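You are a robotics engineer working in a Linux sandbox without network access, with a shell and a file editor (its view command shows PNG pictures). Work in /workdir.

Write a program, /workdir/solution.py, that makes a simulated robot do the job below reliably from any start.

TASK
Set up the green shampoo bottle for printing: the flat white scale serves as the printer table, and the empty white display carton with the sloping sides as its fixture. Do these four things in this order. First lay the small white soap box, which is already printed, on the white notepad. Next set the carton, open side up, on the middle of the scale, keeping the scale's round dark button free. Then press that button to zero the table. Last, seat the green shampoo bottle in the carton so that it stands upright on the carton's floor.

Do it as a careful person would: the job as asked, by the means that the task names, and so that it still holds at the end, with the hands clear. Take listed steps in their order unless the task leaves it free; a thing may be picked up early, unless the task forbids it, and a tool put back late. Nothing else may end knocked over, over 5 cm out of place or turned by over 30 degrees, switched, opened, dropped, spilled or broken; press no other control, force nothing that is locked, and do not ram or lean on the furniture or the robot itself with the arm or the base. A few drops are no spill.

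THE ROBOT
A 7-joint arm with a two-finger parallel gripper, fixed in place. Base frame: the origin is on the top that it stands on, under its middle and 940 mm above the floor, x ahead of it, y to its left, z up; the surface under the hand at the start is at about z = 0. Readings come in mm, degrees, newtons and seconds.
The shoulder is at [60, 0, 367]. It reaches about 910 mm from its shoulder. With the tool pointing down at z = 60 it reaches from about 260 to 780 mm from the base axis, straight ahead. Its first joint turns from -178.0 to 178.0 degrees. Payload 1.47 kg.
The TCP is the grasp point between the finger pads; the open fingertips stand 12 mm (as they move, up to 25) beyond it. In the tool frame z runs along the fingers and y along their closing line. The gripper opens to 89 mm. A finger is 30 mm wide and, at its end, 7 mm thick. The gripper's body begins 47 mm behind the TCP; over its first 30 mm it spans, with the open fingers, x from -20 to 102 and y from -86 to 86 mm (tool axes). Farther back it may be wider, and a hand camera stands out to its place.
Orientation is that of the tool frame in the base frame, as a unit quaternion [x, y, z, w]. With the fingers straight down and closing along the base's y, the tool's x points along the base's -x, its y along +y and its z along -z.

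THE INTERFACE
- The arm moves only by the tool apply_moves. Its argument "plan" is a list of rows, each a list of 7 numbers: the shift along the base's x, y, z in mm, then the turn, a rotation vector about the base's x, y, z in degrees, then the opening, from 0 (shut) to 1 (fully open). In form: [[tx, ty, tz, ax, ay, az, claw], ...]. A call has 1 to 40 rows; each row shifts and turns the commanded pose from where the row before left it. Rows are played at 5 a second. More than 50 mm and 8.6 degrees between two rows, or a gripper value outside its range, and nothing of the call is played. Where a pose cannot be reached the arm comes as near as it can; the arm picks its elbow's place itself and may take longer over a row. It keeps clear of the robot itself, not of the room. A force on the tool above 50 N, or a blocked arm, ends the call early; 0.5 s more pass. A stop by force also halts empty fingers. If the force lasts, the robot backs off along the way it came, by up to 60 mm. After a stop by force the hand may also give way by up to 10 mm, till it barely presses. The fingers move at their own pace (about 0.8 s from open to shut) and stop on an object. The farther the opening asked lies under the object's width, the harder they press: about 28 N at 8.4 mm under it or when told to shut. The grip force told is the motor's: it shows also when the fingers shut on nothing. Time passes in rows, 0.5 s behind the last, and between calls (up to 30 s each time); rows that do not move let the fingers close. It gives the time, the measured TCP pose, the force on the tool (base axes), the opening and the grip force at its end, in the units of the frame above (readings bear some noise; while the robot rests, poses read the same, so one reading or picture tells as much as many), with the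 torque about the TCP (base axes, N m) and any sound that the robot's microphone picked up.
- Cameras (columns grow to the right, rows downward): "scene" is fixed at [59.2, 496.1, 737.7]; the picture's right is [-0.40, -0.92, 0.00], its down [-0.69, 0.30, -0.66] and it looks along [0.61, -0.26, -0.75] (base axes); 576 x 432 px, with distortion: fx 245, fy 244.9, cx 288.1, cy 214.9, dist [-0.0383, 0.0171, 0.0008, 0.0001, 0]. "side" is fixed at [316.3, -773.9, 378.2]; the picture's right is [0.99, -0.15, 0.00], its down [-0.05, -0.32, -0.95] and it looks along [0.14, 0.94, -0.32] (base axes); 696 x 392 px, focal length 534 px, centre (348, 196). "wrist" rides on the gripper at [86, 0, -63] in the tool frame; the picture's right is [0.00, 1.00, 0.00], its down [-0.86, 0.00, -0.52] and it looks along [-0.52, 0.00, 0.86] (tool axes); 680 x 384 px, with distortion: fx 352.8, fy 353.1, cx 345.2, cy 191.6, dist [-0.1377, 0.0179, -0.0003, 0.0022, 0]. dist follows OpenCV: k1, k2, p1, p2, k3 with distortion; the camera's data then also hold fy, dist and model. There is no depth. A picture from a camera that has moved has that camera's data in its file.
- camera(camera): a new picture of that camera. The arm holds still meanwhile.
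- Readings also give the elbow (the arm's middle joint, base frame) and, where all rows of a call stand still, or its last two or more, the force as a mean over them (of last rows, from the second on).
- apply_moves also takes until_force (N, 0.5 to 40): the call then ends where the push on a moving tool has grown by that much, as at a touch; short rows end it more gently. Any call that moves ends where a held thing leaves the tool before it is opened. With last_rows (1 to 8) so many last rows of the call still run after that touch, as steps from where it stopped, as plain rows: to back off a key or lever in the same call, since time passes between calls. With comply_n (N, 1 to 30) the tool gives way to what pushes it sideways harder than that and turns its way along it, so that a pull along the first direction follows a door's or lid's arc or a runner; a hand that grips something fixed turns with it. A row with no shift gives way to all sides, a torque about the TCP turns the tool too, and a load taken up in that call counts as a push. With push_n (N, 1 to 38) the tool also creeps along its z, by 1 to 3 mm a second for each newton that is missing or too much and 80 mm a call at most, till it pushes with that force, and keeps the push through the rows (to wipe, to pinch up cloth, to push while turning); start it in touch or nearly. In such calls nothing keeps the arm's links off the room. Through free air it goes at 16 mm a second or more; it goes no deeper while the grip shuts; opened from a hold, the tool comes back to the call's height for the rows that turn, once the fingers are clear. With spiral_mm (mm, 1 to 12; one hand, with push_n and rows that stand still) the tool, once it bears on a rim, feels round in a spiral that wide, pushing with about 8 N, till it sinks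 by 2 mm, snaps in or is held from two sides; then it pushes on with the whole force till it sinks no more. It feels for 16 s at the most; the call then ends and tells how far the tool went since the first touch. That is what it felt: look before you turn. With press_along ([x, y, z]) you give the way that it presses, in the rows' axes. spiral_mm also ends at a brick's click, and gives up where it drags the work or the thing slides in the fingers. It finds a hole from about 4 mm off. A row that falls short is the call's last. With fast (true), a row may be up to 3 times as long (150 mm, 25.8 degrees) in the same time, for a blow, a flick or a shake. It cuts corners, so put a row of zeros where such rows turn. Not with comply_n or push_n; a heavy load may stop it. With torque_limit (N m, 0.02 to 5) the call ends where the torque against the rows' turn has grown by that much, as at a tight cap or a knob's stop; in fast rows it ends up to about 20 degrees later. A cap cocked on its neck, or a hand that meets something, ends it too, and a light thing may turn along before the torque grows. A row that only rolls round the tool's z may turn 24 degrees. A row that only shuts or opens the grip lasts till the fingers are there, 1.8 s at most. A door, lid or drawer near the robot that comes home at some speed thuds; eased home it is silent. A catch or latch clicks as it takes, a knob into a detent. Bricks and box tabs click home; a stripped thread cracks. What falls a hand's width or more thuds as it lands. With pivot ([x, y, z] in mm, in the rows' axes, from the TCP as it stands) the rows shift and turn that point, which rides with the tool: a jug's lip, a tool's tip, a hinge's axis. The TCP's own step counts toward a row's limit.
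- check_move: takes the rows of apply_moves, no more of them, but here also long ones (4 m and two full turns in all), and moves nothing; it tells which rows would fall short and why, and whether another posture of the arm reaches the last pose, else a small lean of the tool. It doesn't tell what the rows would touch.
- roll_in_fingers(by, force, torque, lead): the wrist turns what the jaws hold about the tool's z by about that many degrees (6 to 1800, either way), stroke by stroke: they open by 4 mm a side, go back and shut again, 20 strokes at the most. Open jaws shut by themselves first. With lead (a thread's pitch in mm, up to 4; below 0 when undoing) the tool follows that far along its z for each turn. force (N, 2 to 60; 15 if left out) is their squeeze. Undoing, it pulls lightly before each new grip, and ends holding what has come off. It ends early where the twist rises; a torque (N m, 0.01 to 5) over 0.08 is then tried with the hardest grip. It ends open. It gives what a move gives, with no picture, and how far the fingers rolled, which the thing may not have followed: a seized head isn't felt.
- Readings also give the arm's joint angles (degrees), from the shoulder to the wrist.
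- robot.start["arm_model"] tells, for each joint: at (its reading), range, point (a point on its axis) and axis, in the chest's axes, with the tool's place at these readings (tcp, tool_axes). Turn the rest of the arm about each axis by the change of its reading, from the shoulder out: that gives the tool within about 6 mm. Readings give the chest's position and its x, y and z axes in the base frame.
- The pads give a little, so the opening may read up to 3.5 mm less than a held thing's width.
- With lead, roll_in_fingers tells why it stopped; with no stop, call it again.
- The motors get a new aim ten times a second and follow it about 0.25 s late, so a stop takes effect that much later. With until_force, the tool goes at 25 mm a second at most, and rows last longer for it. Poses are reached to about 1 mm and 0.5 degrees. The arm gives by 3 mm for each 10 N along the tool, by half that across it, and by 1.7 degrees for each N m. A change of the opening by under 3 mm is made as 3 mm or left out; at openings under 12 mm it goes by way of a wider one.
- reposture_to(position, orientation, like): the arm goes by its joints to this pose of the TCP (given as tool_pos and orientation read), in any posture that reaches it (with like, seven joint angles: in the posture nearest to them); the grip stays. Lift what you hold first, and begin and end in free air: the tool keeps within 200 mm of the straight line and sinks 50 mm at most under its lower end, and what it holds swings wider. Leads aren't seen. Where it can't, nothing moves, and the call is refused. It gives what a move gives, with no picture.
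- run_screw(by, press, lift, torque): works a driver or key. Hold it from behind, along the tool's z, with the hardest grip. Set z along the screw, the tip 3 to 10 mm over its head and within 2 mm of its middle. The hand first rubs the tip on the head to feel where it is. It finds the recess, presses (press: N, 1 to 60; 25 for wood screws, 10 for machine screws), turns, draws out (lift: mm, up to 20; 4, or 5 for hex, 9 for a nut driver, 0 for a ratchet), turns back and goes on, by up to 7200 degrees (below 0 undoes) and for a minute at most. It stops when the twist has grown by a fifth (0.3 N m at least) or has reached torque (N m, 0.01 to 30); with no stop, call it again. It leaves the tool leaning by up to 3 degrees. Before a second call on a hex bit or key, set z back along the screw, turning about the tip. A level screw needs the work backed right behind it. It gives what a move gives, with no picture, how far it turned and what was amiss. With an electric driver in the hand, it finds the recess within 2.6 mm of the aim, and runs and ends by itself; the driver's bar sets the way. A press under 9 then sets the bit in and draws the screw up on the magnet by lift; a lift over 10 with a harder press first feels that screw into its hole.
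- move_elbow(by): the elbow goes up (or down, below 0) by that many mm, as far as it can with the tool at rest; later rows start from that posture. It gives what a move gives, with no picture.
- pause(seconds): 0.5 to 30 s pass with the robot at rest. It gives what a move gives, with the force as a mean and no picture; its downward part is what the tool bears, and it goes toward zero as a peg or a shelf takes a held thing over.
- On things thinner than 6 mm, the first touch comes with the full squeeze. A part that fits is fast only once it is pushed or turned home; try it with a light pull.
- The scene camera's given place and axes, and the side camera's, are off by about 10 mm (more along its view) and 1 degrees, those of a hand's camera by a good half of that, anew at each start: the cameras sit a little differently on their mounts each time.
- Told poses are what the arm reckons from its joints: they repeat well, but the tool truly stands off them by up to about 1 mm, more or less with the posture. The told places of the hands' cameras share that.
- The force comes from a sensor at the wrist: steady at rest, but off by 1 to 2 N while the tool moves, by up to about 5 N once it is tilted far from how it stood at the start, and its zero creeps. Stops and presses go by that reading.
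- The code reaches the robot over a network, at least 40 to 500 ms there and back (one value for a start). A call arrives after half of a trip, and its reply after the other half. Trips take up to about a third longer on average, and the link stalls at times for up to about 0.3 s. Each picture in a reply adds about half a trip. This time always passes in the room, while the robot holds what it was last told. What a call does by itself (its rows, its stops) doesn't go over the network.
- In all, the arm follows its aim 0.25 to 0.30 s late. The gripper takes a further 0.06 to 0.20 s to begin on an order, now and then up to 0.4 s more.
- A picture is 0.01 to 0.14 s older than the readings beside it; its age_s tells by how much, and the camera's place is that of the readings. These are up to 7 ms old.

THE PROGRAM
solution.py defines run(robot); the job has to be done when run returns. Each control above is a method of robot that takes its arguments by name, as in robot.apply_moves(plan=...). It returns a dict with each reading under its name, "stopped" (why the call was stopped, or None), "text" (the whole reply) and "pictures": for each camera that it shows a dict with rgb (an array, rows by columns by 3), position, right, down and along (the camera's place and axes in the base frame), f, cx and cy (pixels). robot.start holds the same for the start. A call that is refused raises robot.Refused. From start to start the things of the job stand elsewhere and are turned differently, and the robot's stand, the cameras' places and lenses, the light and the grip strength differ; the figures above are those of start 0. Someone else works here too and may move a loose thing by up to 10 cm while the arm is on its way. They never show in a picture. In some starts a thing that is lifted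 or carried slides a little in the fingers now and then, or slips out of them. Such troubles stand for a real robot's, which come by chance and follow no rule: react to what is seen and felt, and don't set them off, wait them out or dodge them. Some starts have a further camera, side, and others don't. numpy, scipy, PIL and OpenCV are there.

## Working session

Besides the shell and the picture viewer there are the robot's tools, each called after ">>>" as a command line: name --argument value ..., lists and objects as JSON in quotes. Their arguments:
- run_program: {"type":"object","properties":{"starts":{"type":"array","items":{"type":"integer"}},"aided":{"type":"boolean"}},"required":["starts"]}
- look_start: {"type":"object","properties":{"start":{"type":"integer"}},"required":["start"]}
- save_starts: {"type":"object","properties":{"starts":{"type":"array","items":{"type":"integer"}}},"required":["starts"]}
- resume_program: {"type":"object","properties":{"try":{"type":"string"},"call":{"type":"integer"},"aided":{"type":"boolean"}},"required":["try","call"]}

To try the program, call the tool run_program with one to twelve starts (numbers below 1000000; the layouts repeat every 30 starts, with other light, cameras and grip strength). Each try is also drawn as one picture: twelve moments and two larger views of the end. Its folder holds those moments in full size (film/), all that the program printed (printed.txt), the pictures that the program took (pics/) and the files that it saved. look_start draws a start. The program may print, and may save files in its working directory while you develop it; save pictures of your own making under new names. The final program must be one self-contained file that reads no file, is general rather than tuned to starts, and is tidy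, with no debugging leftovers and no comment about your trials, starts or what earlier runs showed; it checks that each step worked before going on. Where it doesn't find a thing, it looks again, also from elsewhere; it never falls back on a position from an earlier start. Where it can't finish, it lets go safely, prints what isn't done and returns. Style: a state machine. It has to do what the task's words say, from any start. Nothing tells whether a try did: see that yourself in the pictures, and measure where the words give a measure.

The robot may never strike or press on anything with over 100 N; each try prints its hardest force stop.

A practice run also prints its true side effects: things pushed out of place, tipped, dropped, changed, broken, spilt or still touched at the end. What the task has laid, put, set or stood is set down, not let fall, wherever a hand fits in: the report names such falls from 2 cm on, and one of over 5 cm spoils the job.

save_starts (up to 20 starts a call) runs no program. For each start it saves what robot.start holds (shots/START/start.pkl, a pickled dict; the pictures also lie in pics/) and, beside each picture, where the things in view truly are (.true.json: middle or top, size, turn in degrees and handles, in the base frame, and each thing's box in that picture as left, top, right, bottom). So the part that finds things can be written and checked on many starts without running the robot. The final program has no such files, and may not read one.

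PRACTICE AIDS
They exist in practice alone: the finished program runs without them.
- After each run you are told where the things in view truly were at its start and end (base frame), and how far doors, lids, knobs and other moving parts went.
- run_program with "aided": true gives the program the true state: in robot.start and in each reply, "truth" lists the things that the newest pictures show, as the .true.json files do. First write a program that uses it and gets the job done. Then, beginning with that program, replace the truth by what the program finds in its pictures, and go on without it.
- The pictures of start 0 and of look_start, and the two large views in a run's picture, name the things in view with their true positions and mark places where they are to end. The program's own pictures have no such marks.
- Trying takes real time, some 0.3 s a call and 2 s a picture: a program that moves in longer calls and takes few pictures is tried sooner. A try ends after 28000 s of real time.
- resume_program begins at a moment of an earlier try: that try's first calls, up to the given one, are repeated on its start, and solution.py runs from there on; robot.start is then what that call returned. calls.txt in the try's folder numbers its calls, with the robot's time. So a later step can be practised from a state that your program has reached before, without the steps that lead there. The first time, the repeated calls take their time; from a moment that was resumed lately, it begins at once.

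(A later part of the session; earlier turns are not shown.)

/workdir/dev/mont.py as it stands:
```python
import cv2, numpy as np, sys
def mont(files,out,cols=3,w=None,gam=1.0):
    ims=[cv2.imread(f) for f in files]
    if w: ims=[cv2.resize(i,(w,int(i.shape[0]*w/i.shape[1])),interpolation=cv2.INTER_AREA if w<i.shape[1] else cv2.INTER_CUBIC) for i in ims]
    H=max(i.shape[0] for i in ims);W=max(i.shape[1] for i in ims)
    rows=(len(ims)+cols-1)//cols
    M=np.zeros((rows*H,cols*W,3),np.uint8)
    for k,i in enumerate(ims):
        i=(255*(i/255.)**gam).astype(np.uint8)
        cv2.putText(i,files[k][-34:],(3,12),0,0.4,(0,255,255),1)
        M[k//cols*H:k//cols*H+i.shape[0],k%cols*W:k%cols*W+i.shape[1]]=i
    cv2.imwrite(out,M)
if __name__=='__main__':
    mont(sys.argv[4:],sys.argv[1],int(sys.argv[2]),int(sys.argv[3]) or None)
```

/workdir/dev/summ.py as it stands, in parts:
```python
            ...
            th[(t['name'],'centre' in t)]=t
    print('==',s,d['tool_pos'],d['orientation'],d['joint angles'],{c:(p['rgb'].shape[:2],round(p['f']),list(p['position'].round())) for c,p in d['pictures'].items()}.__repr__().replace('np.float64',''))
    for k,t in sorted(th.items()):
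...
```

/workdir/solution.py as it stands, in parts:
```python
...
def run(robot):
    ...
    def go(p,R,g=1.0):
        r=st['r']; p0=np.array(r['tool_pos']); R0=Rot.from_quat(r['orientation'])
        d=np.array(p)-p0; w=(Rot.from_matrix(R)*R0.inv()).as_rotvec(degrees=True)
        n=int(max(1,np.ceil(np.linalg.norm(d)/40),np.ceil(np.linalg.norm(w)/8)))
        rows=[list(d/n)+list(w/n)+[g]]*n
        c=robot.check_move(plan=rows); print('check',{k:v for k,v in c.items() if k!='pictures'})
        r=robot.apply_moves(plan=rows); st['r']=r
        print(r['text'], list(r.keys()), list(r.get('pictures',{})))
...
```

View /workdir/runs/002_start0/film.png

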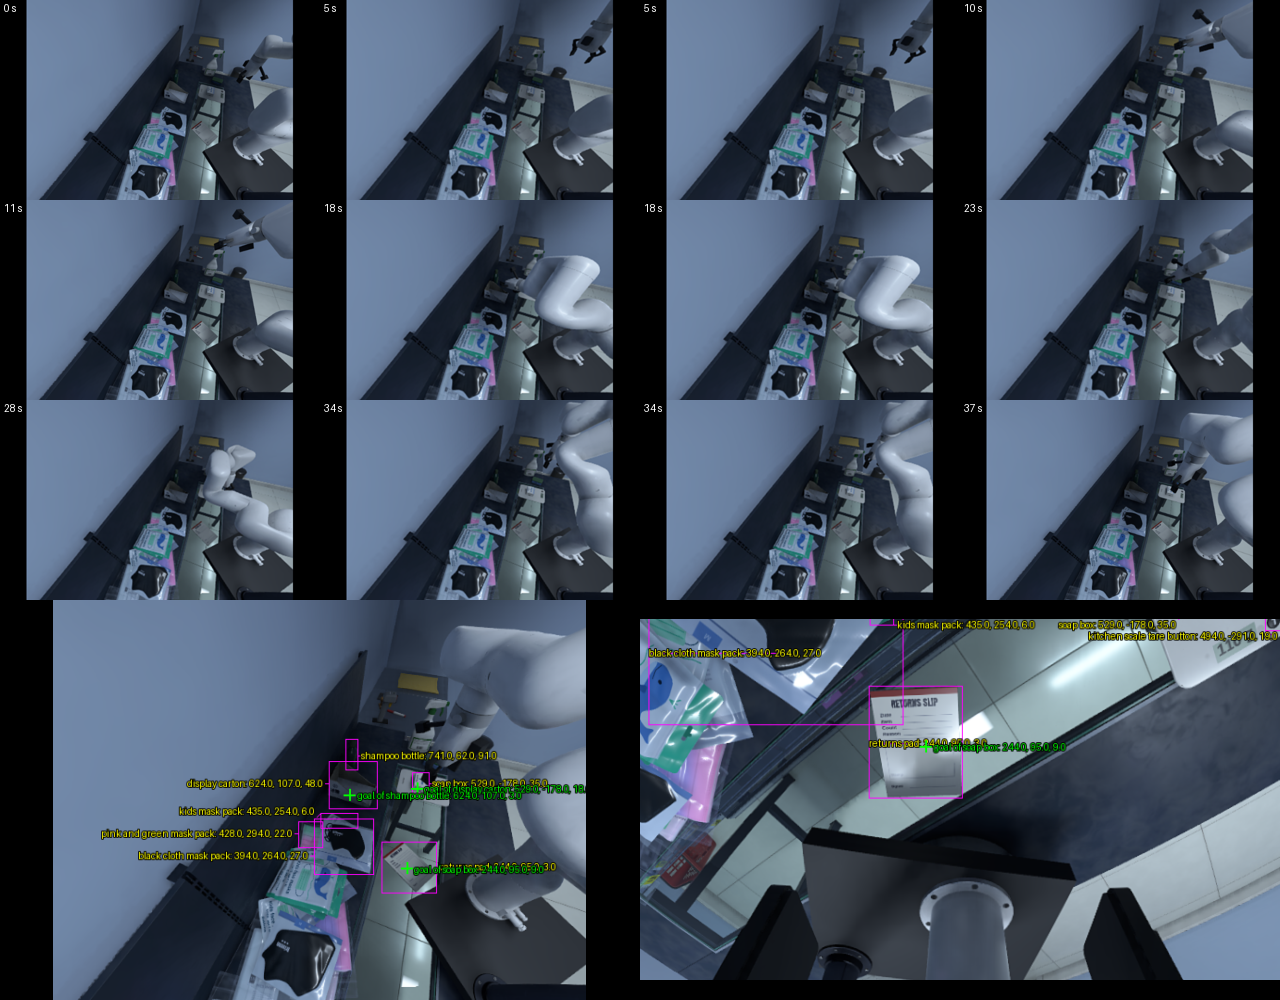

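```bash
cd /workdir; P=runs/002_start0/pics; python3 dev/mont.py dev/m1.png 2 1020 $P/008_wrist.png $P/012_wrist.png $P/017_wrist.png $P/021_wrist.png $P/025_wrist.png $P/032_wrist.png; python3 dev/mont.py dev/m2.png 2 1044 $P/022_side.png $P/026_side.png $P/033_side.png $P/042_side.png
```

```text
(no output)
```

View /workdir/dev/m1.png

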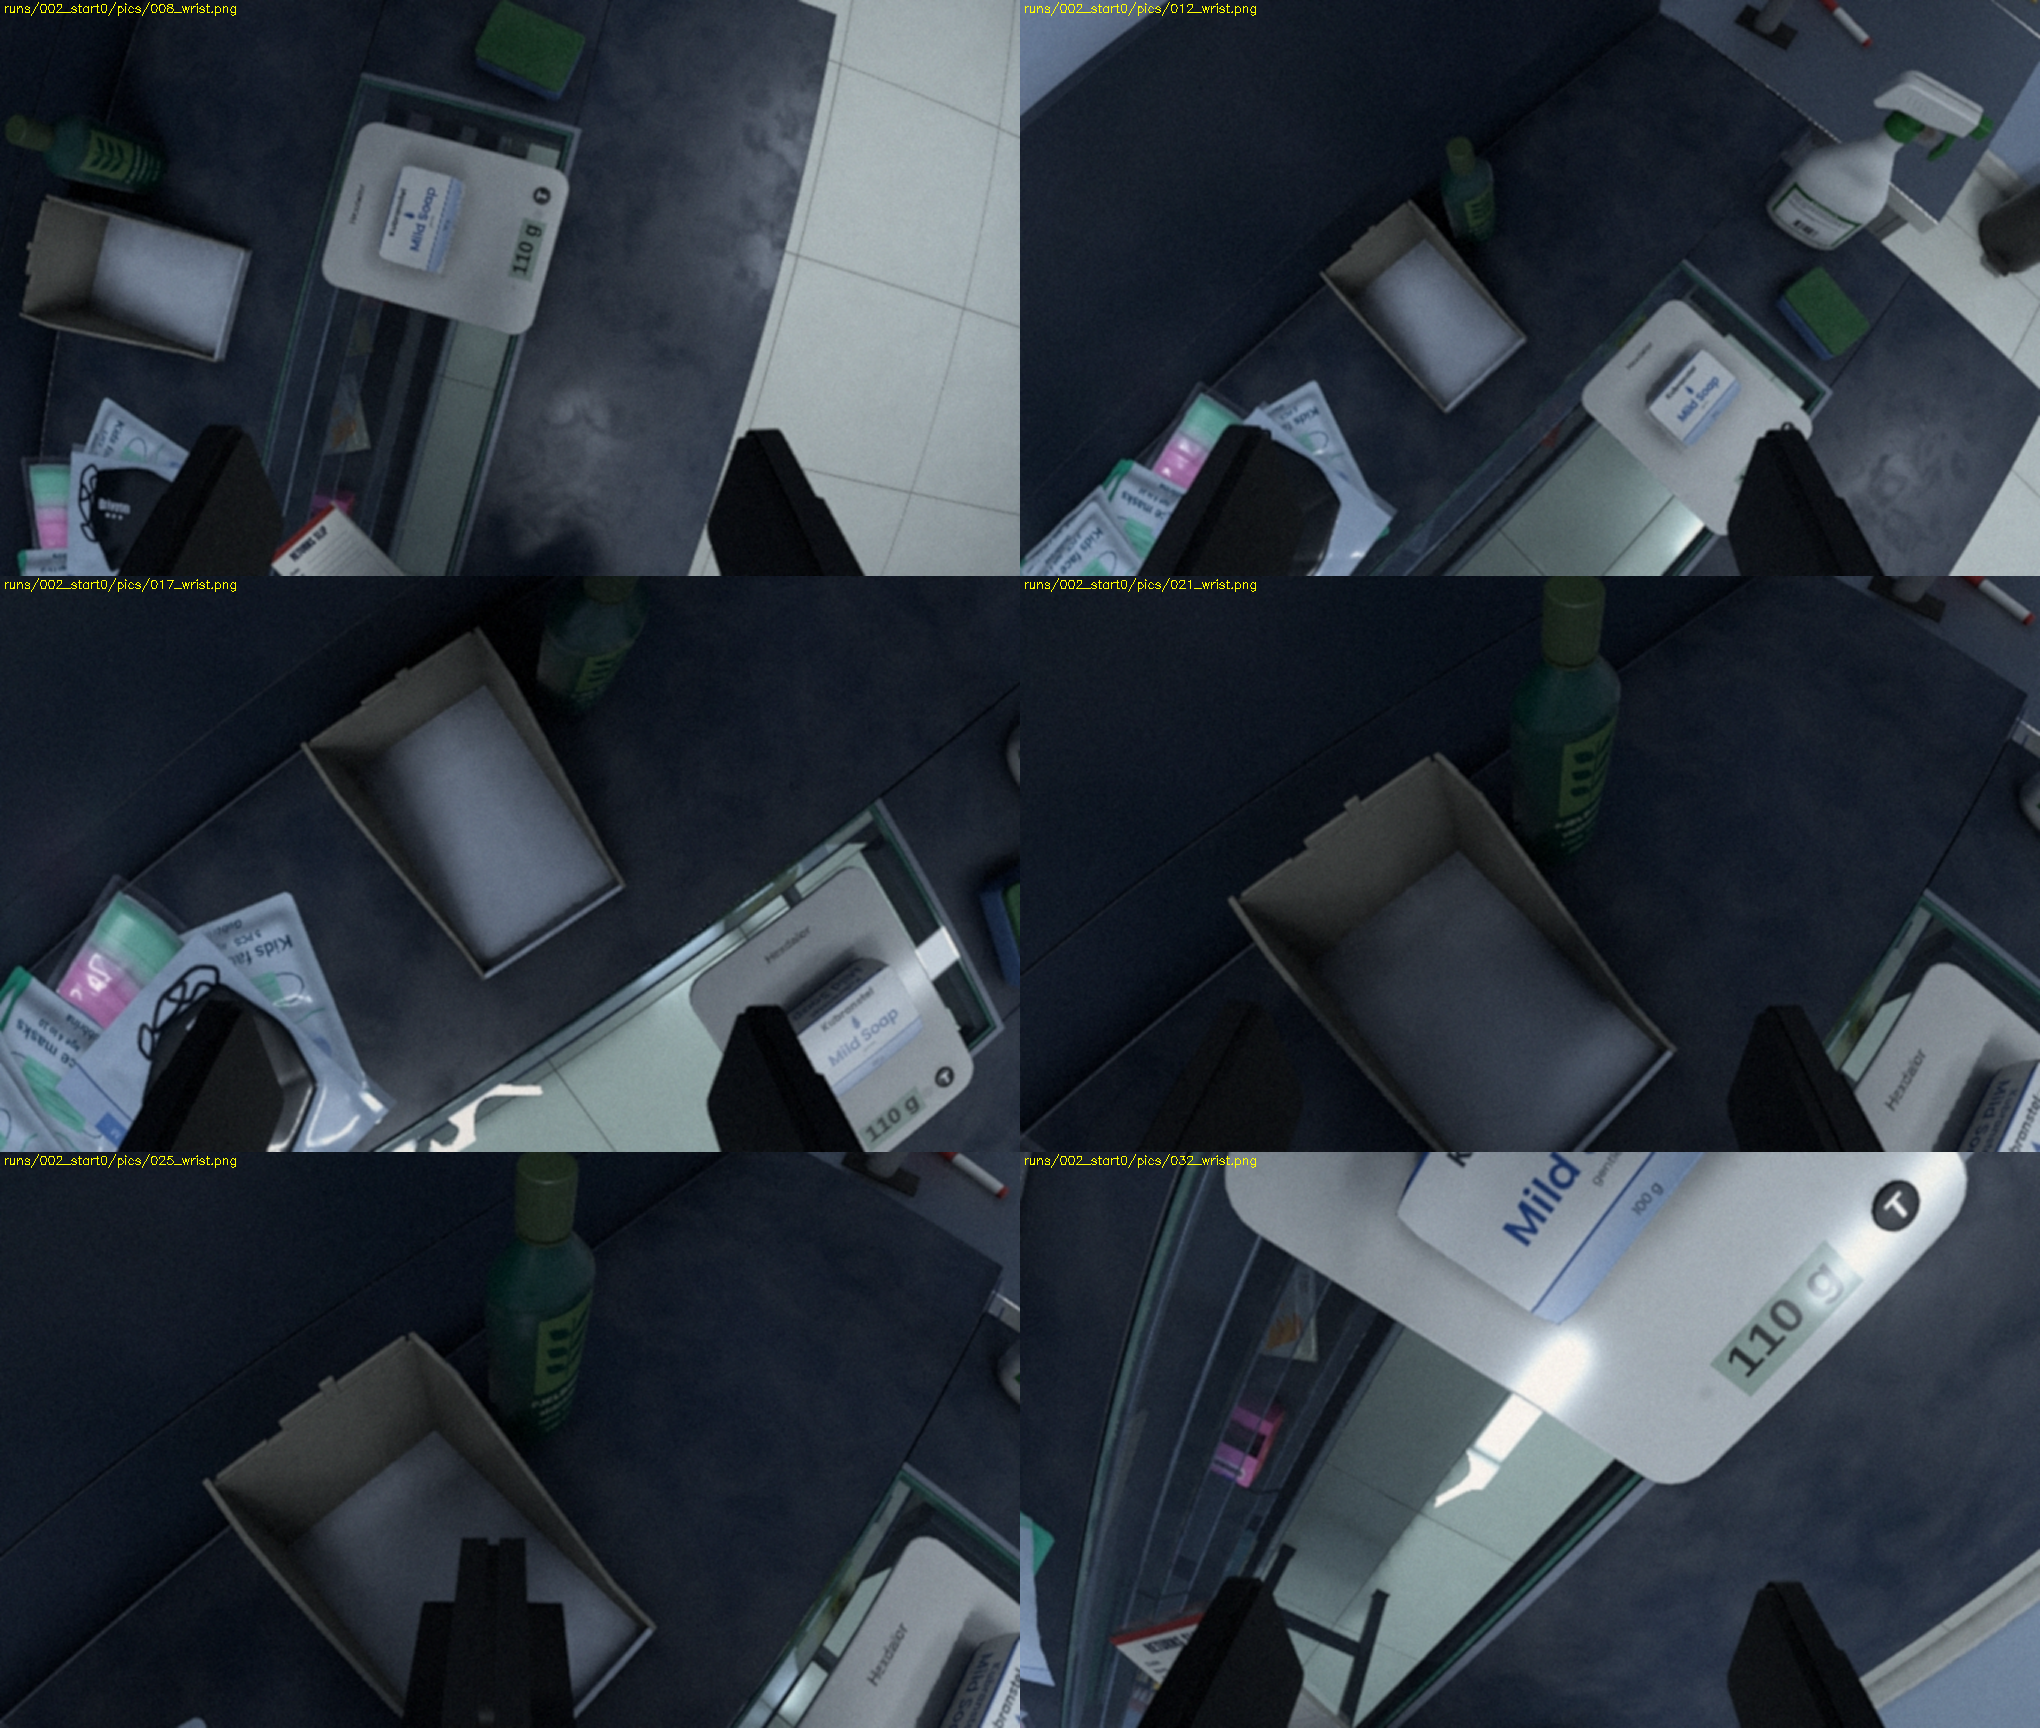

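View /workdir/dev/m2.png

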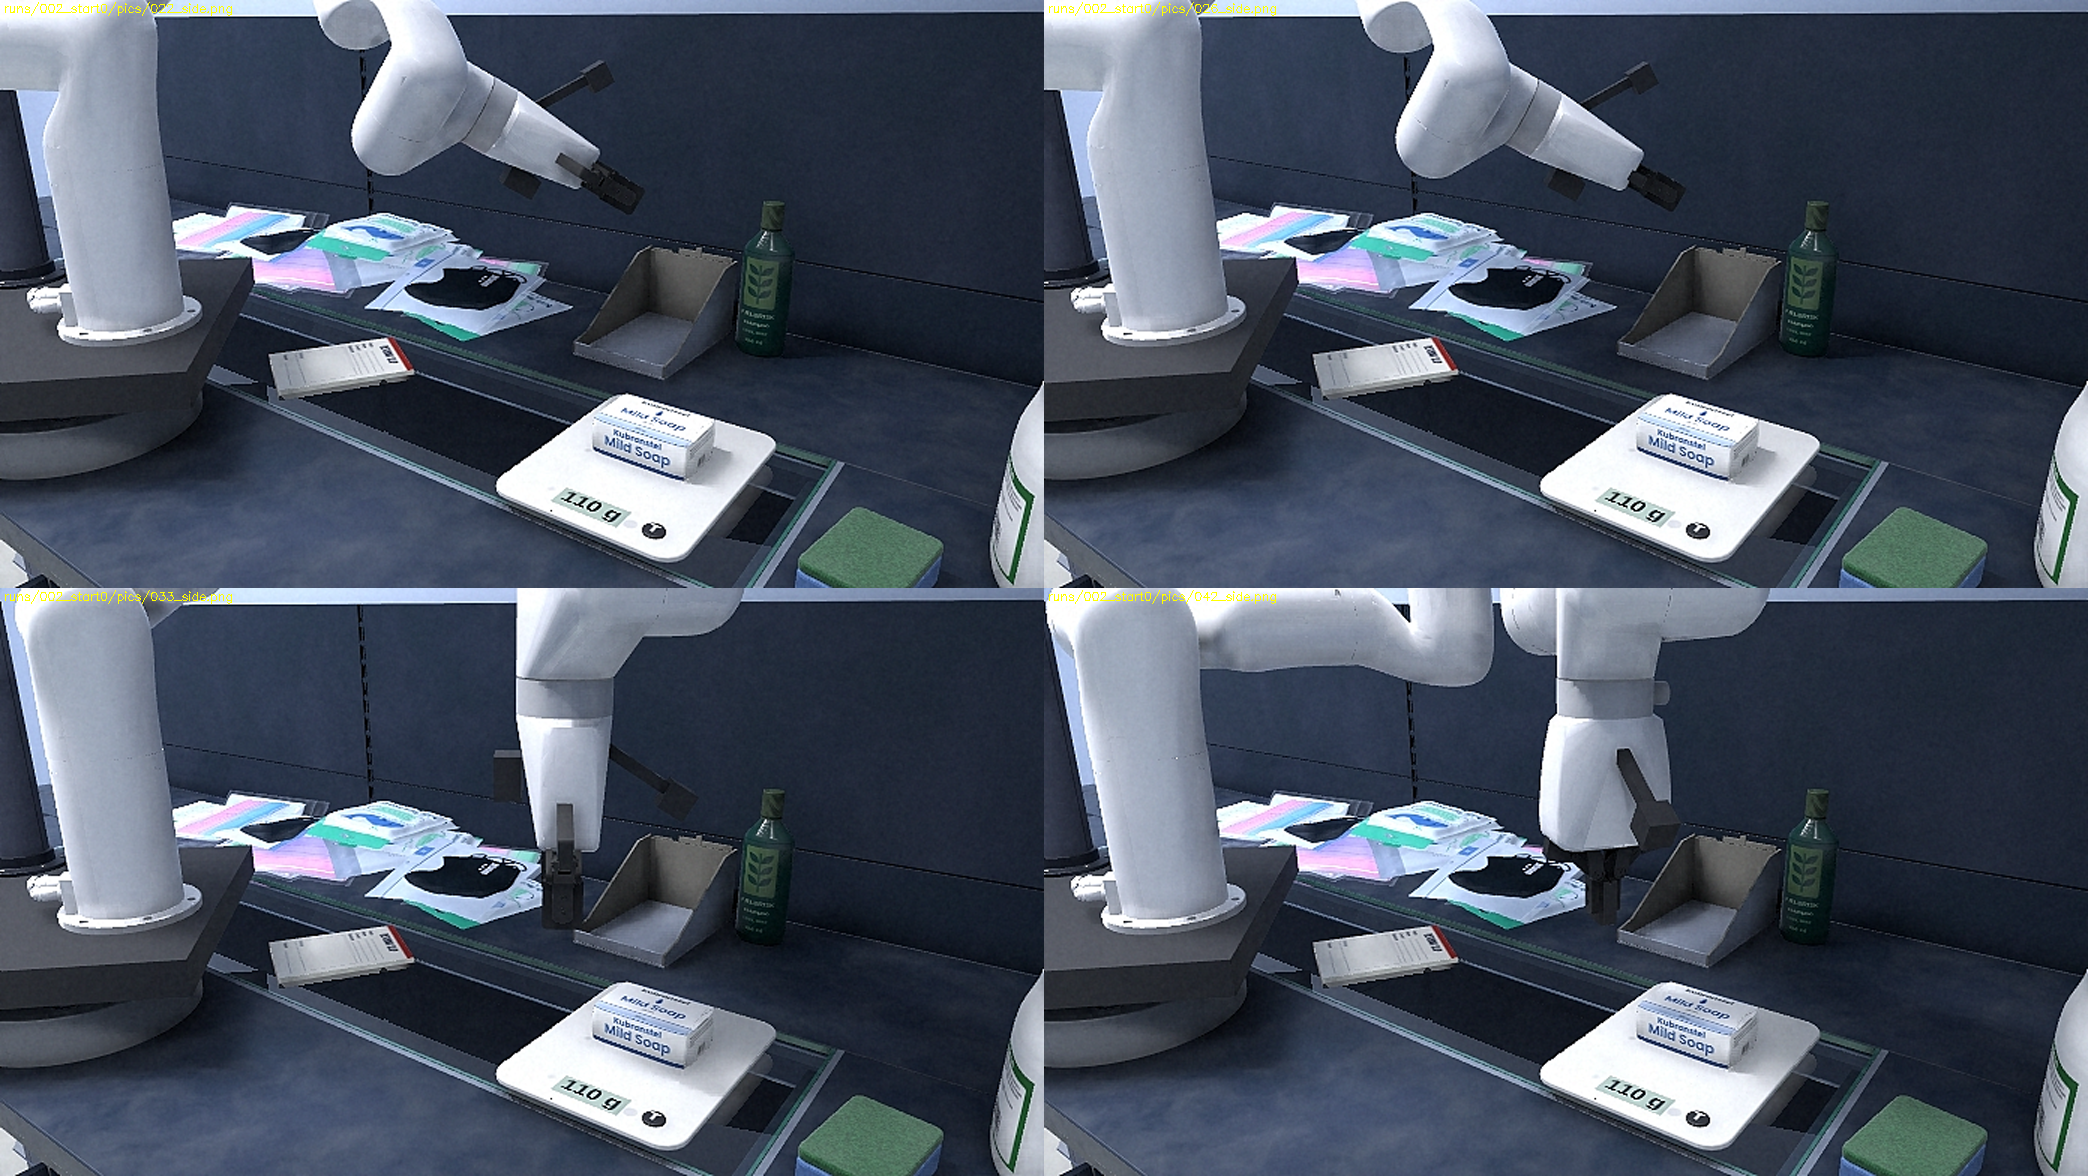

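```bash
cd /workdir; cat > dev/vis0.py <<'E'
import numpy as np, cv2, pickle
from scipy.spatial.transform import Rotation as Rot
class V:
    def __init__(s,p,fix=np.zeros(6)):
        s.rgb=p['rgb']; s.R0=np.array([p['right'],p['down'],p['along']],float); s.t0=np.array(p['position'],float)
        u,_,vt=np.linalg.svd(s.R0); s.R0=u@vt
        s.f=np.array([p['f'],p.get('fy',p['f'])]); s.c=np.array([p['cx'],p['cy']]); s.d=np.array(p.get('dist',[0]*5),float); s.set(fix)
    def set(s,fix):
        s.R=Rot.from_rotvec(np.radians(fix[3:])).as_matrix()@s.R0; s.t=s.t0+s.R0.T@fix[:3]
    def proj(s,P):
        q=(np.asarray(P,float)-s.t)@s.R.T; x=q[...,0]/q[...,2]; y=q[...,1]/q[...,2]; r=x*x+y*y
        k1,k2,p1,p2,k3=s.d; g=1+r*(k1+r*(k2+r*k3))
        return np.stack([x*g+2*p1*x*y+p2*(r+2*x*x),y*g+p1*(r+2*y*y)+2*p2*x*y],-1)*s.f+s.c
    def ray(s,uv):
        K=np.array([[s.f[0],0,s.c[0]],[0,s.f[1],s.c[1]],[0,0,1]])
        n=cv2.undistortPointsIter(np.array(uv,float).reshape(-1,1,2),K,s.d,None,None,(3,50,1e-9)).reshape(-1,2)
        d=np.c_[n,np.ones(len(n))]@s.R; return d/np.linalg.norm(d,axis=1)[:,None]
    def onz(s,uv,z):
        d=s.ray(uv); return s.t+d*((z-s.t[2])/d[:,2])[:,None]
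    def plane(s,o,ex,ey,xr,yr,step):
        xs=np.arange(xr[0],xr[1],step); ys=np.arange(yr[1],yr[0],-step)
        P=np.array(o,float)+xs[None,:,None]*np.array(ex,float)+ys[:,None,None]*np.array(ey,float)
        uv=s.proj(P).astype(np.float32)
        im=cv2.remap(s.rgb,uv[...,0],uv[...,1],cv2.INTER_CUBIC)
        im[((P-s.t)@s.R[2])<10]=0
        return im
def grid(im,xr,yr,step,g=20,gain=1.5):
    im=np.clip(255*(im/255.*gain)**0.8,0,255).astype(np.uint8)[...,::-1].copy(); ov=im.copy()
    for x in range(int(np.ceil(xr[0]/g))*g,int(xr[1]),g):
        u=int((x-xr[0])/step); cv2.line(ov,(u,0),(u,im.shape[0]),(0,255,255),1); cv2.putText(im,str(x),(u+1,10),0,0.33,(0,255,255),1); cv2.putText(ov,str(x),(u+1,10),0,0.33,(0,255,255),1)
    for y in range(int(np.ceil(yr[0]/g))*g,int(yr[1]),g):
        v=int((yr[1]-y)/step); cv2.line(ov,(0,v),(im.shape[1],v),(0,255,255),1); cv2.putText(im,str(y),(0,v-1),0,0.33,(0,255,255),1);cv2.putText(ov,str(y),(0,v-1),0,0.33,(0,255,255),1)
    return cv2.addWeighted(im,0.8,ov,0.2,0)
def axes(yaw):
    a=np.radians(yaw); return np.array([np.cos(a),np.sin(a),0]),np.array([-np.sin(a),np.cos(a),0])
E
cat > dev/t1.py <<'E'
import sys; sys.path.insert(0,'dev')
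from vis0 import *
sh=pickle.load(open('runs/002_start0/probe.pkl','rb'))
W=[V(r['pictures'][c]) for c,r in sh if c=='wrist']
S=[V(r['pictures'][c]) for c,r in sh if c=='side']
ex,ey=axes(-45)
ims=[grid(W[i].plane([516.3,-190.7,18],ex,ey,(-110,110),(-130,130),0.45),(-110,110),(-130,130),0.45,gain=1.2) for i in (0,1,5,6)]
a=np.hstack(ims)
ex,ey=axes(-46)
ims=[grid(W[i].plane(np.array([624,107,0])+ex*s*60,ey,[0,0,1],(-110,110),(-20,120),0.45),(-110,110),(-20,120),0.45,gain=2.5) for i,s in ((3,1),(1,1),(0,-1))]
ims.append(grid(S[1].plane(np.array([624,107,0])+ex*60,ey,[0,0,1],(-110,110),(-20,120),0.45),(-110,110),(-20,120),0.45))
cv2.imwrite('dev/m1.png',np.vstack([a,np.hstack(ims)]))
E
python3 dev/t1.py
```

```text
(no output)
```

View /workdir/dev/m1.png

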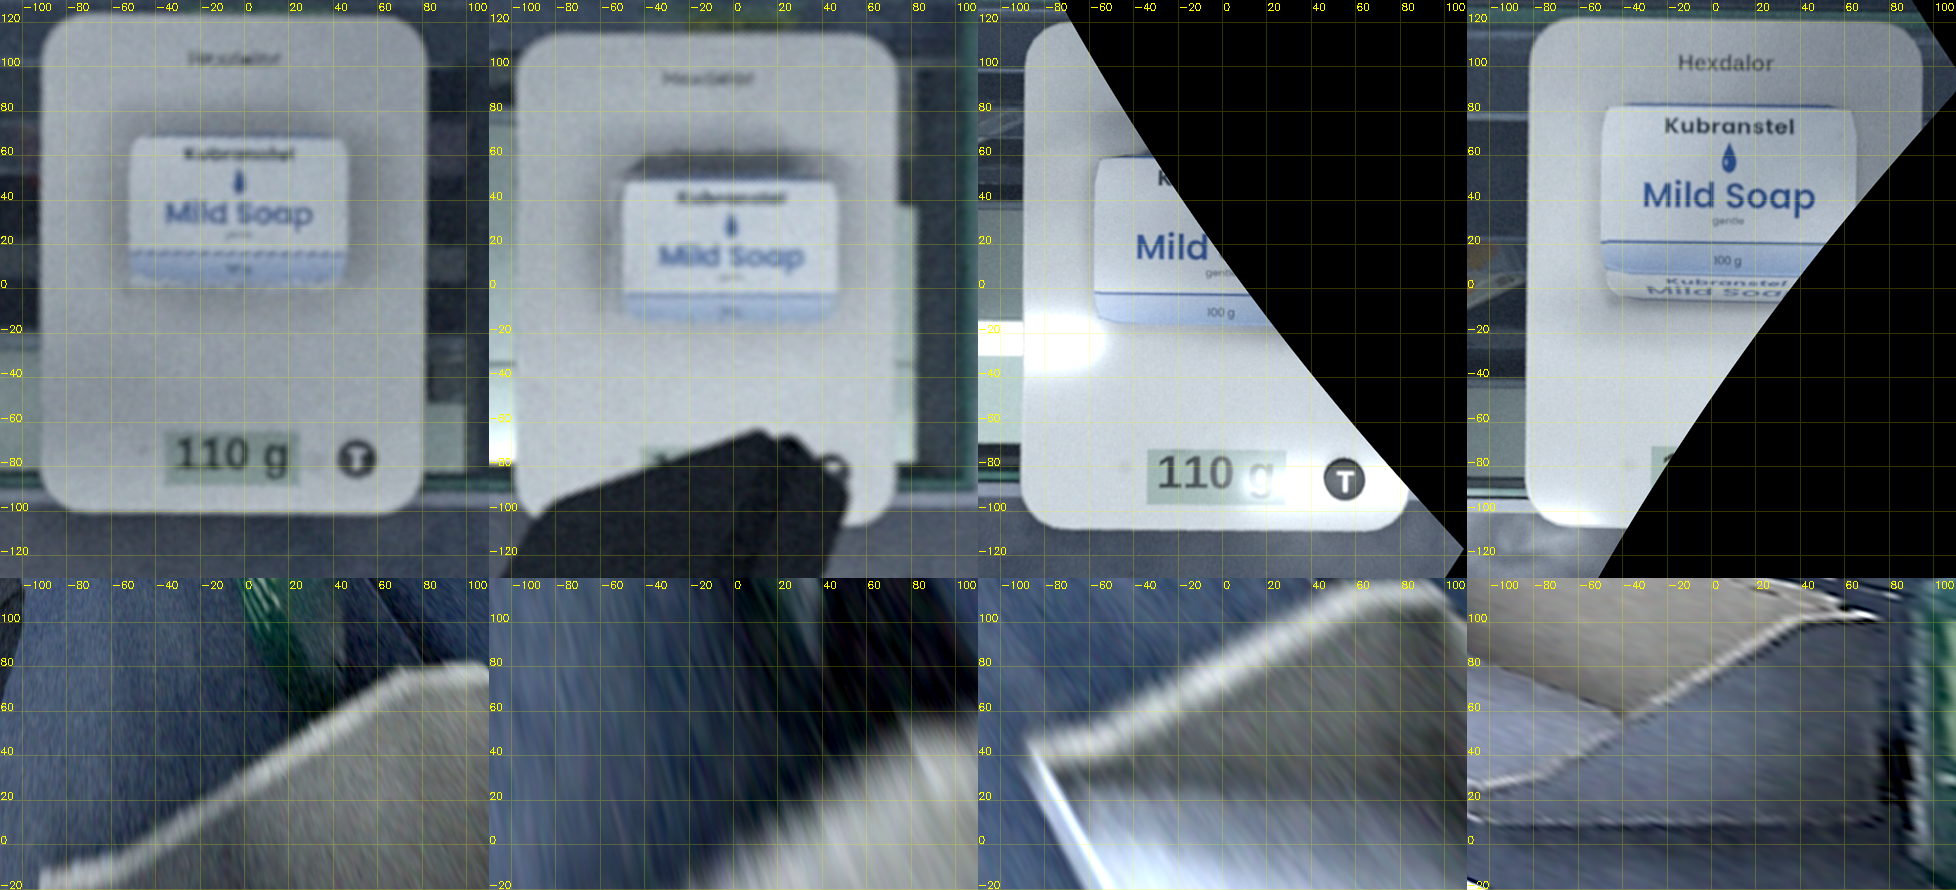

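```bash
cd /workdir; cat > dev/kin0.py <<'E'
import numpy as np, pickle
from scipy.spatial.transform import Rotation as Rot
def rz(d): return Rot.from_euler('z',d,degrees=True).as_matrix()
def hand(heading,tilt=0.):
    return Rot.from_euler('yz',[-tilt,heading],degrees=True).as_matrix()@np.diag([1.,-1,-1])
class Arm:
    def __init__(s,start):
        m=start['arm_model']; ch=np.array(start['chest position'])
        s.at=np.array(m['at']); s.lim=np.array(m['range']); s.pt=np.array(m['point'])+ch
        s.ax=np.array(m['axis']); s.ax/=np.linalg.norm(s.ax,axis=1)[:,None]
        s.tcp=np.array(m['tcp'])+ch; s.tool=Rot.from_matrix(np.array(m['tool_axes']).T).as_matrix()
    def fk(s,q):
        q=np.atleast_2d(q); n=len(q); R=np.tile(np.eye(3),(n,1,1)); t=np.zeros((n,3)); P=[];A=[]
        for j in range(7):
            P.append(R@s.pt[j]+t); A.append(R@s.ax[j])
            R=R@Rot.from_rotvec(np.radians(q[:,j]-s.at[j])[:,None]*s.ax[j]).as_matrix()
            t=P[-1]-R@s.pt[j]
        return R@s.tcp+t,R@s.tool,np.stack(P,1),np.stack(A,1)
    def ik(s,p,R):
        p=np.atleast_2d(p).astype(float); R=np.reshape(R,(-1,3,3)); n=len(p)
        w=p-247*R[:,:,2]-s.pt[0]; az=np.degrees(np.arctan2(w[:,1],w[:,0]))
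        q=np.tile([0,0,0,110,0,60,0.],(n,1)); q[:,0]=az
        q[:,6]=(az-np.degrees(np.arctan2(R[:,0,1],-R[:,1,1]))+180)%360-180
        fr=[0,1,3,4,5,6]
        for _ in range(40):
            pp,RR,P,A=s.fk(q)
            e=np.c_[(p-pp)/300,Rot.from_matrix(R@RR.transpose(0,2,1)).as_rotvec()]
            J=np.concatenate([np.cross(A,pp[:,None]-P)/300,A],2)[:,fr]
            dq=np.linalg.solve(J@J.transpose(0,2,1)+1e-3*np.eye(6),J@e[...,None])[...,0]
            dq/=np.maximum(1,np.abs(dq).max(1)/0.35)[:,None]
            q[:,fr]+=np.degrees(dq)
        q[:,6]=(q[:,6]+180)%360-180
        return q,np.abs(e).max(1)<2e-3
class Mover:
    def __init__(s,robot):
        s.robot=robot; s.r=robot.start; s.arm=Arm(robot.start); s.shots=[]
    def rows(s,ps,Rs,g):
        p0=np.array(s.r['tool_pos']); R0=Rot.from_quat(s.r['orientation']); rows=[]
        for p,R in zip(ps,Rs):
            R=Rot.from_matrix(R); d=p-p0; w=(R*R0.inv()).as_rotvec(degrees=True)
            n=int(max(1,np.ceil(np.linalg.norm(d)/48),np.ceil(np.linalg.norm(w)/8.4)))
            rows+=[list(d/n)+list(w/n)+[g]]*n; p0,R0=p,R
        return rows
    def play(s,rows,**k):
        for i in range(0,len(rows),40):
            s.r=s.robot.apply_moves(plan=rows[i:i+40],**k)
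        print(s.r['time'],s.r['stopped'],s.r['tool_pos'],s.r['joint angles'],s.r['wrist_force'],s.r['opening'])
    def line(s,p,R=None,g=1.,**k):
        if R is None: R=Rot.from_quat(s.r['orientation']).as_matrix()
        s.play(s.rows([np.array(p,float)],[R],g),**k)
    def swing(s,p,R,g=1.):
        q1,ok=s.arm.ik(p,R); q0=np.array(s.r['joint angles']); print('   to',q1.round(),ok)
        n=int(np.abs(q1-q0).max()/5)+2
        ps,Rs,_,_=s.arm.fk(np.linspace(q0,q1[0],n)[1:]); ps[-1]=p; Rs[-1]=R
        s.play(s.rows(ps,Rs,g))
    def repost(s,p,R):
        q1,ok=s.arm.ik(p,R)
        s.r=s.robot.reposture_to(position=list(map(float,p)),orientation=list(Rot.from_matrix(R).as_quat()),like=list(q1[0]))
        print('repost',q1.round(),s.r['time'],s.r['stopped'],s.r['tool_pos'],s.r['joint angles'])
    def shot(s,tag,c='wrist'):
        r=s.robot.camera(camera=c); s.shots.append(dict(tag=tag,cam=c,pic=r['pictures'][c],truth=r.get('truth'),read={k:v for k,v in s.r.items() if k not in('pictures','truth')})); return r
def polar(az,r,z): return np.array([60+r*np.cos(np.radians(az)),r*np.sin(np.radians(az)),z])
E
cat dev/kin0.py > solution.py; cat >> solution.py <<'E'
def run(robot):
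    m=Mover(robot)
    p=np.array(m.r['tool_pos']); az=np.degrees(np.arctan2(p[1],p[0]-60))
    m.line([p[0],p[1],420]); m.line(polar(az,360,480))
    m.repost(polar(-70,390,520),hand(-70,45))
    for a in (-70,-35,0,35,70):
        m.swing(polar(a,390,520),hand(a,45)); m.shot('A')
    m.swing(polar(50,400,560),hand(50,70)); m.shot('far')
    for a in (60,0,-60):
        m.swing(polar(a,330,480),hand(a,15)); m.shot('B')
    # close views, start 0
    for p,h,t in (([480,-170,250],-20,30),([520,-200,220],70,20),([520,-170,230],-110,20),([560,60,260],10,35),([620,-20,230],60,40),([620,190,260],-45,25),([680,30,240],20,45),([300,90,200],20,10)):
        m.swing(np.array(p,float),hand(h,t)); m.shot('C')
    m.swing(np.array([450,-250,200.]),hand(-9,0)); m.shot('G','side'); m.shot('G')
    m.swing(np.array([450,-250,200.]),hand(-99,0)); m.shot('G','side')
    m.line([450,-250,200.],g=0); m.shot('G','side'); m.shot('G')
    for r in (170,190,210,230,260):
        for a in (0,30,60,90,-30,-60,-90):
          o=[]
          for h in (0,90,-90):
            rows=m.rows([polar(a,350,250),polar(a,r,250),polar(a,r,25)],[hand(a+h)]*3,0.8)
            p0=np.array(m.r['tool_pos']); R0=Rot.from_quat(m.r['orientation'])
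            rows=[list(polar(a,350,250)-p0)+[0,0,a+h+99,0.8],list(polar(a,r,250)-polar(a,350,250))+[0,0,0,0.8],[0,0,-225,0,0,0,0.8]]
            if r in (170,210) and a in (0,30,60,90,-60): o.append(robot.check_move(plan=rows)['text'][:150])
          if o: print(r,a,o)
    pickle.dump(m.shots,open('probe.pkl','wb'))
E
```

```text
(no output)
```

>>> run_program --starts '[0]' --aided true

```text
start 0: the program crashed; ended at 3 s after 3 calls; force stops 0; side effects: none; picture: runs/003_start0/film.png
truly, at the start (base frame, mm): soap box middle [529.0, -178.0, 35.0], turned -45.0 degrees; returns pad middle [244.0, 95.0, 3.0], turned -77.0 degrees; display carton middle [624.0, 107.0, 48.0], turned -46.0 degrees; kitchen scale pan top [529.0, -178.0, 18.0], turned -45.0 degrees; kitchen scale tare button middle [494.0, -291.0, 19.0], slid to -0.0 (shut 0.0, open 2.0); shampoo bottle middle [741.0, 62.0, 91.0], turned -46.0 degrees; display carton top [624.0, 107.0, 3.0], turned -46.0 degrees; kitchen scale middle [516.0, -191.0, 9.0], turned -45.0 degrees; sponge middle [629.0, -354.0, 16.0]; spray bottle trigger middle [736.0, -391.0, 225.0], turned to -0.0 degrees (shut 0.0, open 20.0); spray bottle middle [757.0, -361.0, 135.0], turned 55.0 degrees
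truly, at the end (base frame, mm): soap box middle [529.0, -178.0, 35.0], turned -45.0 degrees; returns pad middle [244.0, 95.0, 3.0], turned -77.0 degrees; display carton middle [624.0, 107.0, 48.0], turned -46.0 degrees; kitchen scale pan top [529.0, -178.0, 18.0], turned -45.0 degrees; kitchen scale tare button middle [494.0, -291.0, 19.0], slid to -0.0 (shut 0.0, open 2.0); shampoo bottle middle [741.0, 62.0, 91.0], turned -46.0 degrees; display carton top [624.0, 107.0, 3.0], turned -46.0 degrees
truly, parts that move: kitchen scale tare button slides from 0 (shut) to 2 (open) mm: -0 at the start, -0 to -0 on the way, -0 at the end; spray bottle trigger turns from 0 (shut) to 20 (open) degrees: -0 at the start, -0 to -0 on the way, -0 at the end
1.6 None [399.0, -284.5, 419.3] [-28.8, -7.4, -10.5, 109.7, -1.3, 77.5, 141.0] [-0.2, 0.9, -0.8] 89.0
2.9 None [335.1, -231.6, 480.2] [-28.9, -22.4, -8.6, 113.5, -3.3, 88.5, 143.1] [-0.4, 0.1, -0.5] 89.0
Traceback (most recent call last):
  File "solution.py", line 67, in run
    m.repost(polar(-70,390,520),hand(-70,45))
    ~~~~~~~~^^^^^^^^^^^^^^^^^^^^^^^^^^^^^^^^^
  File "solution.py", line 58, in repost
    s.r=s.robot.reposture_to(position=list(map(float,p)),orientation=list(Rot.from_matrix(R).as_quat()),like=list(q1[0]))
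        ~~~~~~~~~~~~~~~~~~~~^^^^^^^^^^^^^^^^^^^^^^^^^^^^^^^^^^^^^^^^^^^^^^^^^^^^^^^^^^^^^^^^^^^^^^^^^^^^^^^^^^^^^^^^^^^^^
Refused: it found no way there; nothing moved
```

```bash
cd /workdir; cat > dev/t2.py <<'E'
import sys; sys.path.insert(0,'dev')
from kin0 import *
for s in (0,1):
    a=Arm(pickle.load(open(f'shots/{s}/start.pkl','rb')))
    for az in (-70,0,70):
        print(a.ik(polar(az,390,520),hand(az,45)))
    print(a.ik(polar(50,400,560),hand(50,70)), a.ik(polar(0,330,480),hand(0,15)))
    print(a.fk([0,0,0,0,0,0,0])[2].round(1),a.fk([0,0,0,0,0,0,0])[0])
E
python3 dev/t2.py
python3 - <<'E'
s=open('/workdir/solution.py').read()
s=s.replace("    m.repost(polar(-70,390,520),hand(-70,45))\n","    m.swing(polar(az,390,520),hand(az,45))\n    try: m.repost(polar(az,390,520),hand(az,45))\n    except robot.Refused as e: print(e)\n")
open('/workdir/solution.py','w').write(s)
E
```

```text
(array([[-6.99929974e+01, -4.90346547e+01,  0.00000000e+00,
         1.44891249e+02, -1.07350249e-02,  3.91431274e+01,
         1.77426523e-02]]), array([ True]))
(array([[ 7.00255734e-03, -4.90346547e+01,  0.00000000e+00,
         1.44891249e+02, -1.07350249e-02,  3.91431274e+01,
         1.77426523e-02]]), array([ True]))
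(array([[ 7.00070026e+01, -4.90346547e+01,  0.00000000e+00,
         1.44891249e+02, -1.07350249e-02,  3.91431274e+01,
         1.77426523e-02]]), array([ True]))
(array([[ 4.99992435e+01, -5.47619260e+01,  0.00000000e+00,
         1.58460909e+02, -3.15634958e-02,  6.30074019e+00,
         3.43834762e-02]]), array([ True])) (array([[ 7.56609580e-03, -4.04817918e+01,  0.00000000e+00,
         1.30926355e+02, -8.82176868e-04,  7.45551576e+01,
         1.16880360e-02]]), array([ True]))
[[[  60.     0.   367. ]
  [  60.     0.   367. ]
  [  60.     0.   660. ]
  [ 112.5    0.   660. ]
  [  35.     0.  1002.6]
  [  35.     0.  1002.6]
  [ -41.    -0.  1099.6]]] [[-4.08854979e+01  7.70298066e-04  1.24942147e+03]]
(array([[-7.00128761e+01, -4.90418915e+01,  0.00000000e+00,
         1.44920464e+02,  1.45771347e-02,  3.91133564e+01,
        -1.31599920e-02]]), array([ True]))
(array([[-7.14773854e-03, -4.90778980e+01,  0.00000000e+00,
         1.44937161e+02,  8.15536336e-03,  3.91326647e+01,
        -4.12524137e-03]]), array([ True]))
(array([[ 7.00253865e+01, -4.90842408e+01,  0.00000000e+00,
         1.44940101e+02, -2.82882031e-02,  3.91360771e+01,
         4.71448467e-02]]), array([ True]))
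(array([[ 5.00054746e+01, -5.47991075e+01,  0.00000000e+00,
         1.58509140e+02, -4.97953555e-02,  6.28190202e+00,
         5.72932997e-02]]), array([ True])) (array([[-8.28307521e-03, -4.05310725e+01,  0.00000000e+00,
         1.30965786e+02,  3.66863686e-03,  7.45572147e+01,
        -5.09798287e-04]]), array([ True]))
[[[ 6.0100e+01  1.0000e-01  3.6700e+02]
  [ 6.0100e+01  1.0000e-01  3.6700e+02]
  [ 6.0100e+01  1.0000e-01  6.6000e+02]
  [ 1.1260e+02  1.0000e-01  6.6000e+02]
  [ 3.5100e+01  1.0000e-01  1.0025e+03]
  [ 3.5100e+01  1.0000e-01  1.0025e+03]
  [-4.0900e+01  1.0000e-01  1.0995e+03]]] [[-4.08992936e+01  3.00739691e-03  1.24934863e+03]]
```

>>> run_program --starts '[0]' --aided true

```text
start 0: the program ran to its end; ended at 106 s after 78 calls; force stops 1, the hardest at 50 N; side effects: none; picture: runs/004_start0/film.png
truly, at the start (base frame, mm): soap box middle [529.0, -178.0, 35.0], turned -45.0 degrees; returns pad middle [244.0, 95.0, 3.0], turned -77.0 degrees; display carton middle [624.0, 107.0, 48.0], turned -46.0 degrees; kitchen scale pan top [529.0, -178.0, 18.0], turned -45.0 degrees; kitchen scale tare button middle [494.0, -291.0, 19.0], slid to -0.0 (shut 0.0, open 2.0); shampoo bottle middle [741.0, 62.0, 91.0], turned -46.0 degrees; display carton top [624.0, 107.0, 3.0], turned -46.0 degrees; kitchen scale middle [516.0, -191.0, 9.0], turned -45.0 degrees; sponge middle [629.0, -354.0, 16.0]; spray bottle trigger middle [736.0, -391.0, 225.0], turned to -0.0 degrees (shut 0.0, open 20.0); spray bottle middle [757.0, -361.0, 135.0], turned 55.0 degrees
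truly, at the end (base frame, mm): soap box middle [529.0, -178.0, 35.0], turned -45.0 degrees; returns pad middle [244.0, 95.0, 3.0], turned -77.0 degrees; display carton middle [624.0, 107.0, 48.0], turned -46.0 degrees; kitchen scale pan top [529.0, -178.0, 18.0], turned -45.0 degrees; kitchen scale tare button middle [494.0, -291.0, 19.0], slid to -0.0 (shut 0.0, open 2.0); shampoo bottle middle [741.0, 62.0, 91.0], turned -46.0 degrees; display carton top [624.0, 107.0, 3.0], turned -46.0 degrees; kitchen scale middle [516.0, -191.0, 9.0], turned -45.0 degrees; sponge middle [629.0, -354.0, 16.0]; spray bottle trigger middle [736.0, -391.0, 225.0], turned to -0.0 degrees (shut 0.0, open 20.0); spray bottle middle [757.0, -361.0, 135.0], turned 55.0 degrees
truly, parts that move: kitchen scale tare button slides from 0 (shut) to 2 (open) mm: -0 at the start, -0 to -0 on the way, -0 at the end; spray bottle trigger turns from 0 (shut) to 20 (open) degrees: -0 at the start, -0 to -0 on the way, -0 at the end
m and 0.0 degrees; no clear posture reaches the last pose f', 'would fall short: row 3 (row 3: joint 4 at its end (1 is at the shoulder); short by 113.0 mm and 0.0 degrees; no clear posture reaches the last pose f', 'would fall short: row 3 (row 3: joint 2, 4 at its end (1 is at the shoulder); short by 113.0 mm and 0.0 degrees; no clear posture reaches the last pos']
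170 90 ['would fall short: row 3 (row 3: joint 4 at its end (1 is at the shoulder); short by 113.0 mm and 0.0 degrees; no clear posture reaches the last pose f', 'would fall short: row 3 (row 3: joint 4 at its end (1 is at the shoulder); short by 113.0 mm and 0.0 degrees; no clear posture reaches the last pose f', 'would fall short: row 3 (row 3: joint 4 at its end (1 is at the shoulder); short by 113.0 mm and 0.0 degrees; no clear posture reaches the last pose f']
170 -60 ['would fall short: row 3 (row 3: joint 2, 4 at its end (1 is at the shoulder); short by 124.0 mm and 0.0 degrees; no clear posture reaches the last pos', 'would fall short: row 3 (row 3: joint 4 at its end (1 is at the shoulder); short by 113.0 mm and 0.0 degrees; no clear posture reaches the last pose f', 'would fall short: row 3 (row 3: joint 2, 4 at its end (1 is at the shoulder); short by 124.0 mm and 0.0 degrees; no clear posture reaches the last pos']
210 0 ['every row is in reach', 'every row is in reach', 'every row is in reach']
210 30 ['every row is in reach', 'every row is in reach', 'every row is in reach']
210 60 ["would fall short: row 3 (row 3: the arm would meet the robot's body; short by 49.0 mm and 0.0 degrees; no clear posture reaches the last pose from her", "would fall short: row 3 (row 3: the arm would meet the robot's body; short by 44.0 mm and 0.0 degrees; no clear posture reaches the last pose from her", "would fall short: row 3 (row 3: the arm would meet the robot's body; short by 44.0 mm and 0.0 degrees; no clear posture reaches the last pose from her"]
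210 90 ["would fall short: row 3 (row 3: the arm would meet the robot's body; short by 104.0 mm and 0.0 degrees; no clear posture reaches the last pose from he", "would fall short: row 3 (row 3: the arm would meet the robot's body; short by 104.0 mm and 0.0 degrees; no clear posture reaches the last pose from he", "would fall short: row 3 (row 3: the arm would meet the robot's body; short by 108.0 mm and 0.0 degrees; no clear posture reaches the last pose from he"]
210 -60 ['every row is in reach', 'every row is in reach', 'every row is in reach']
```

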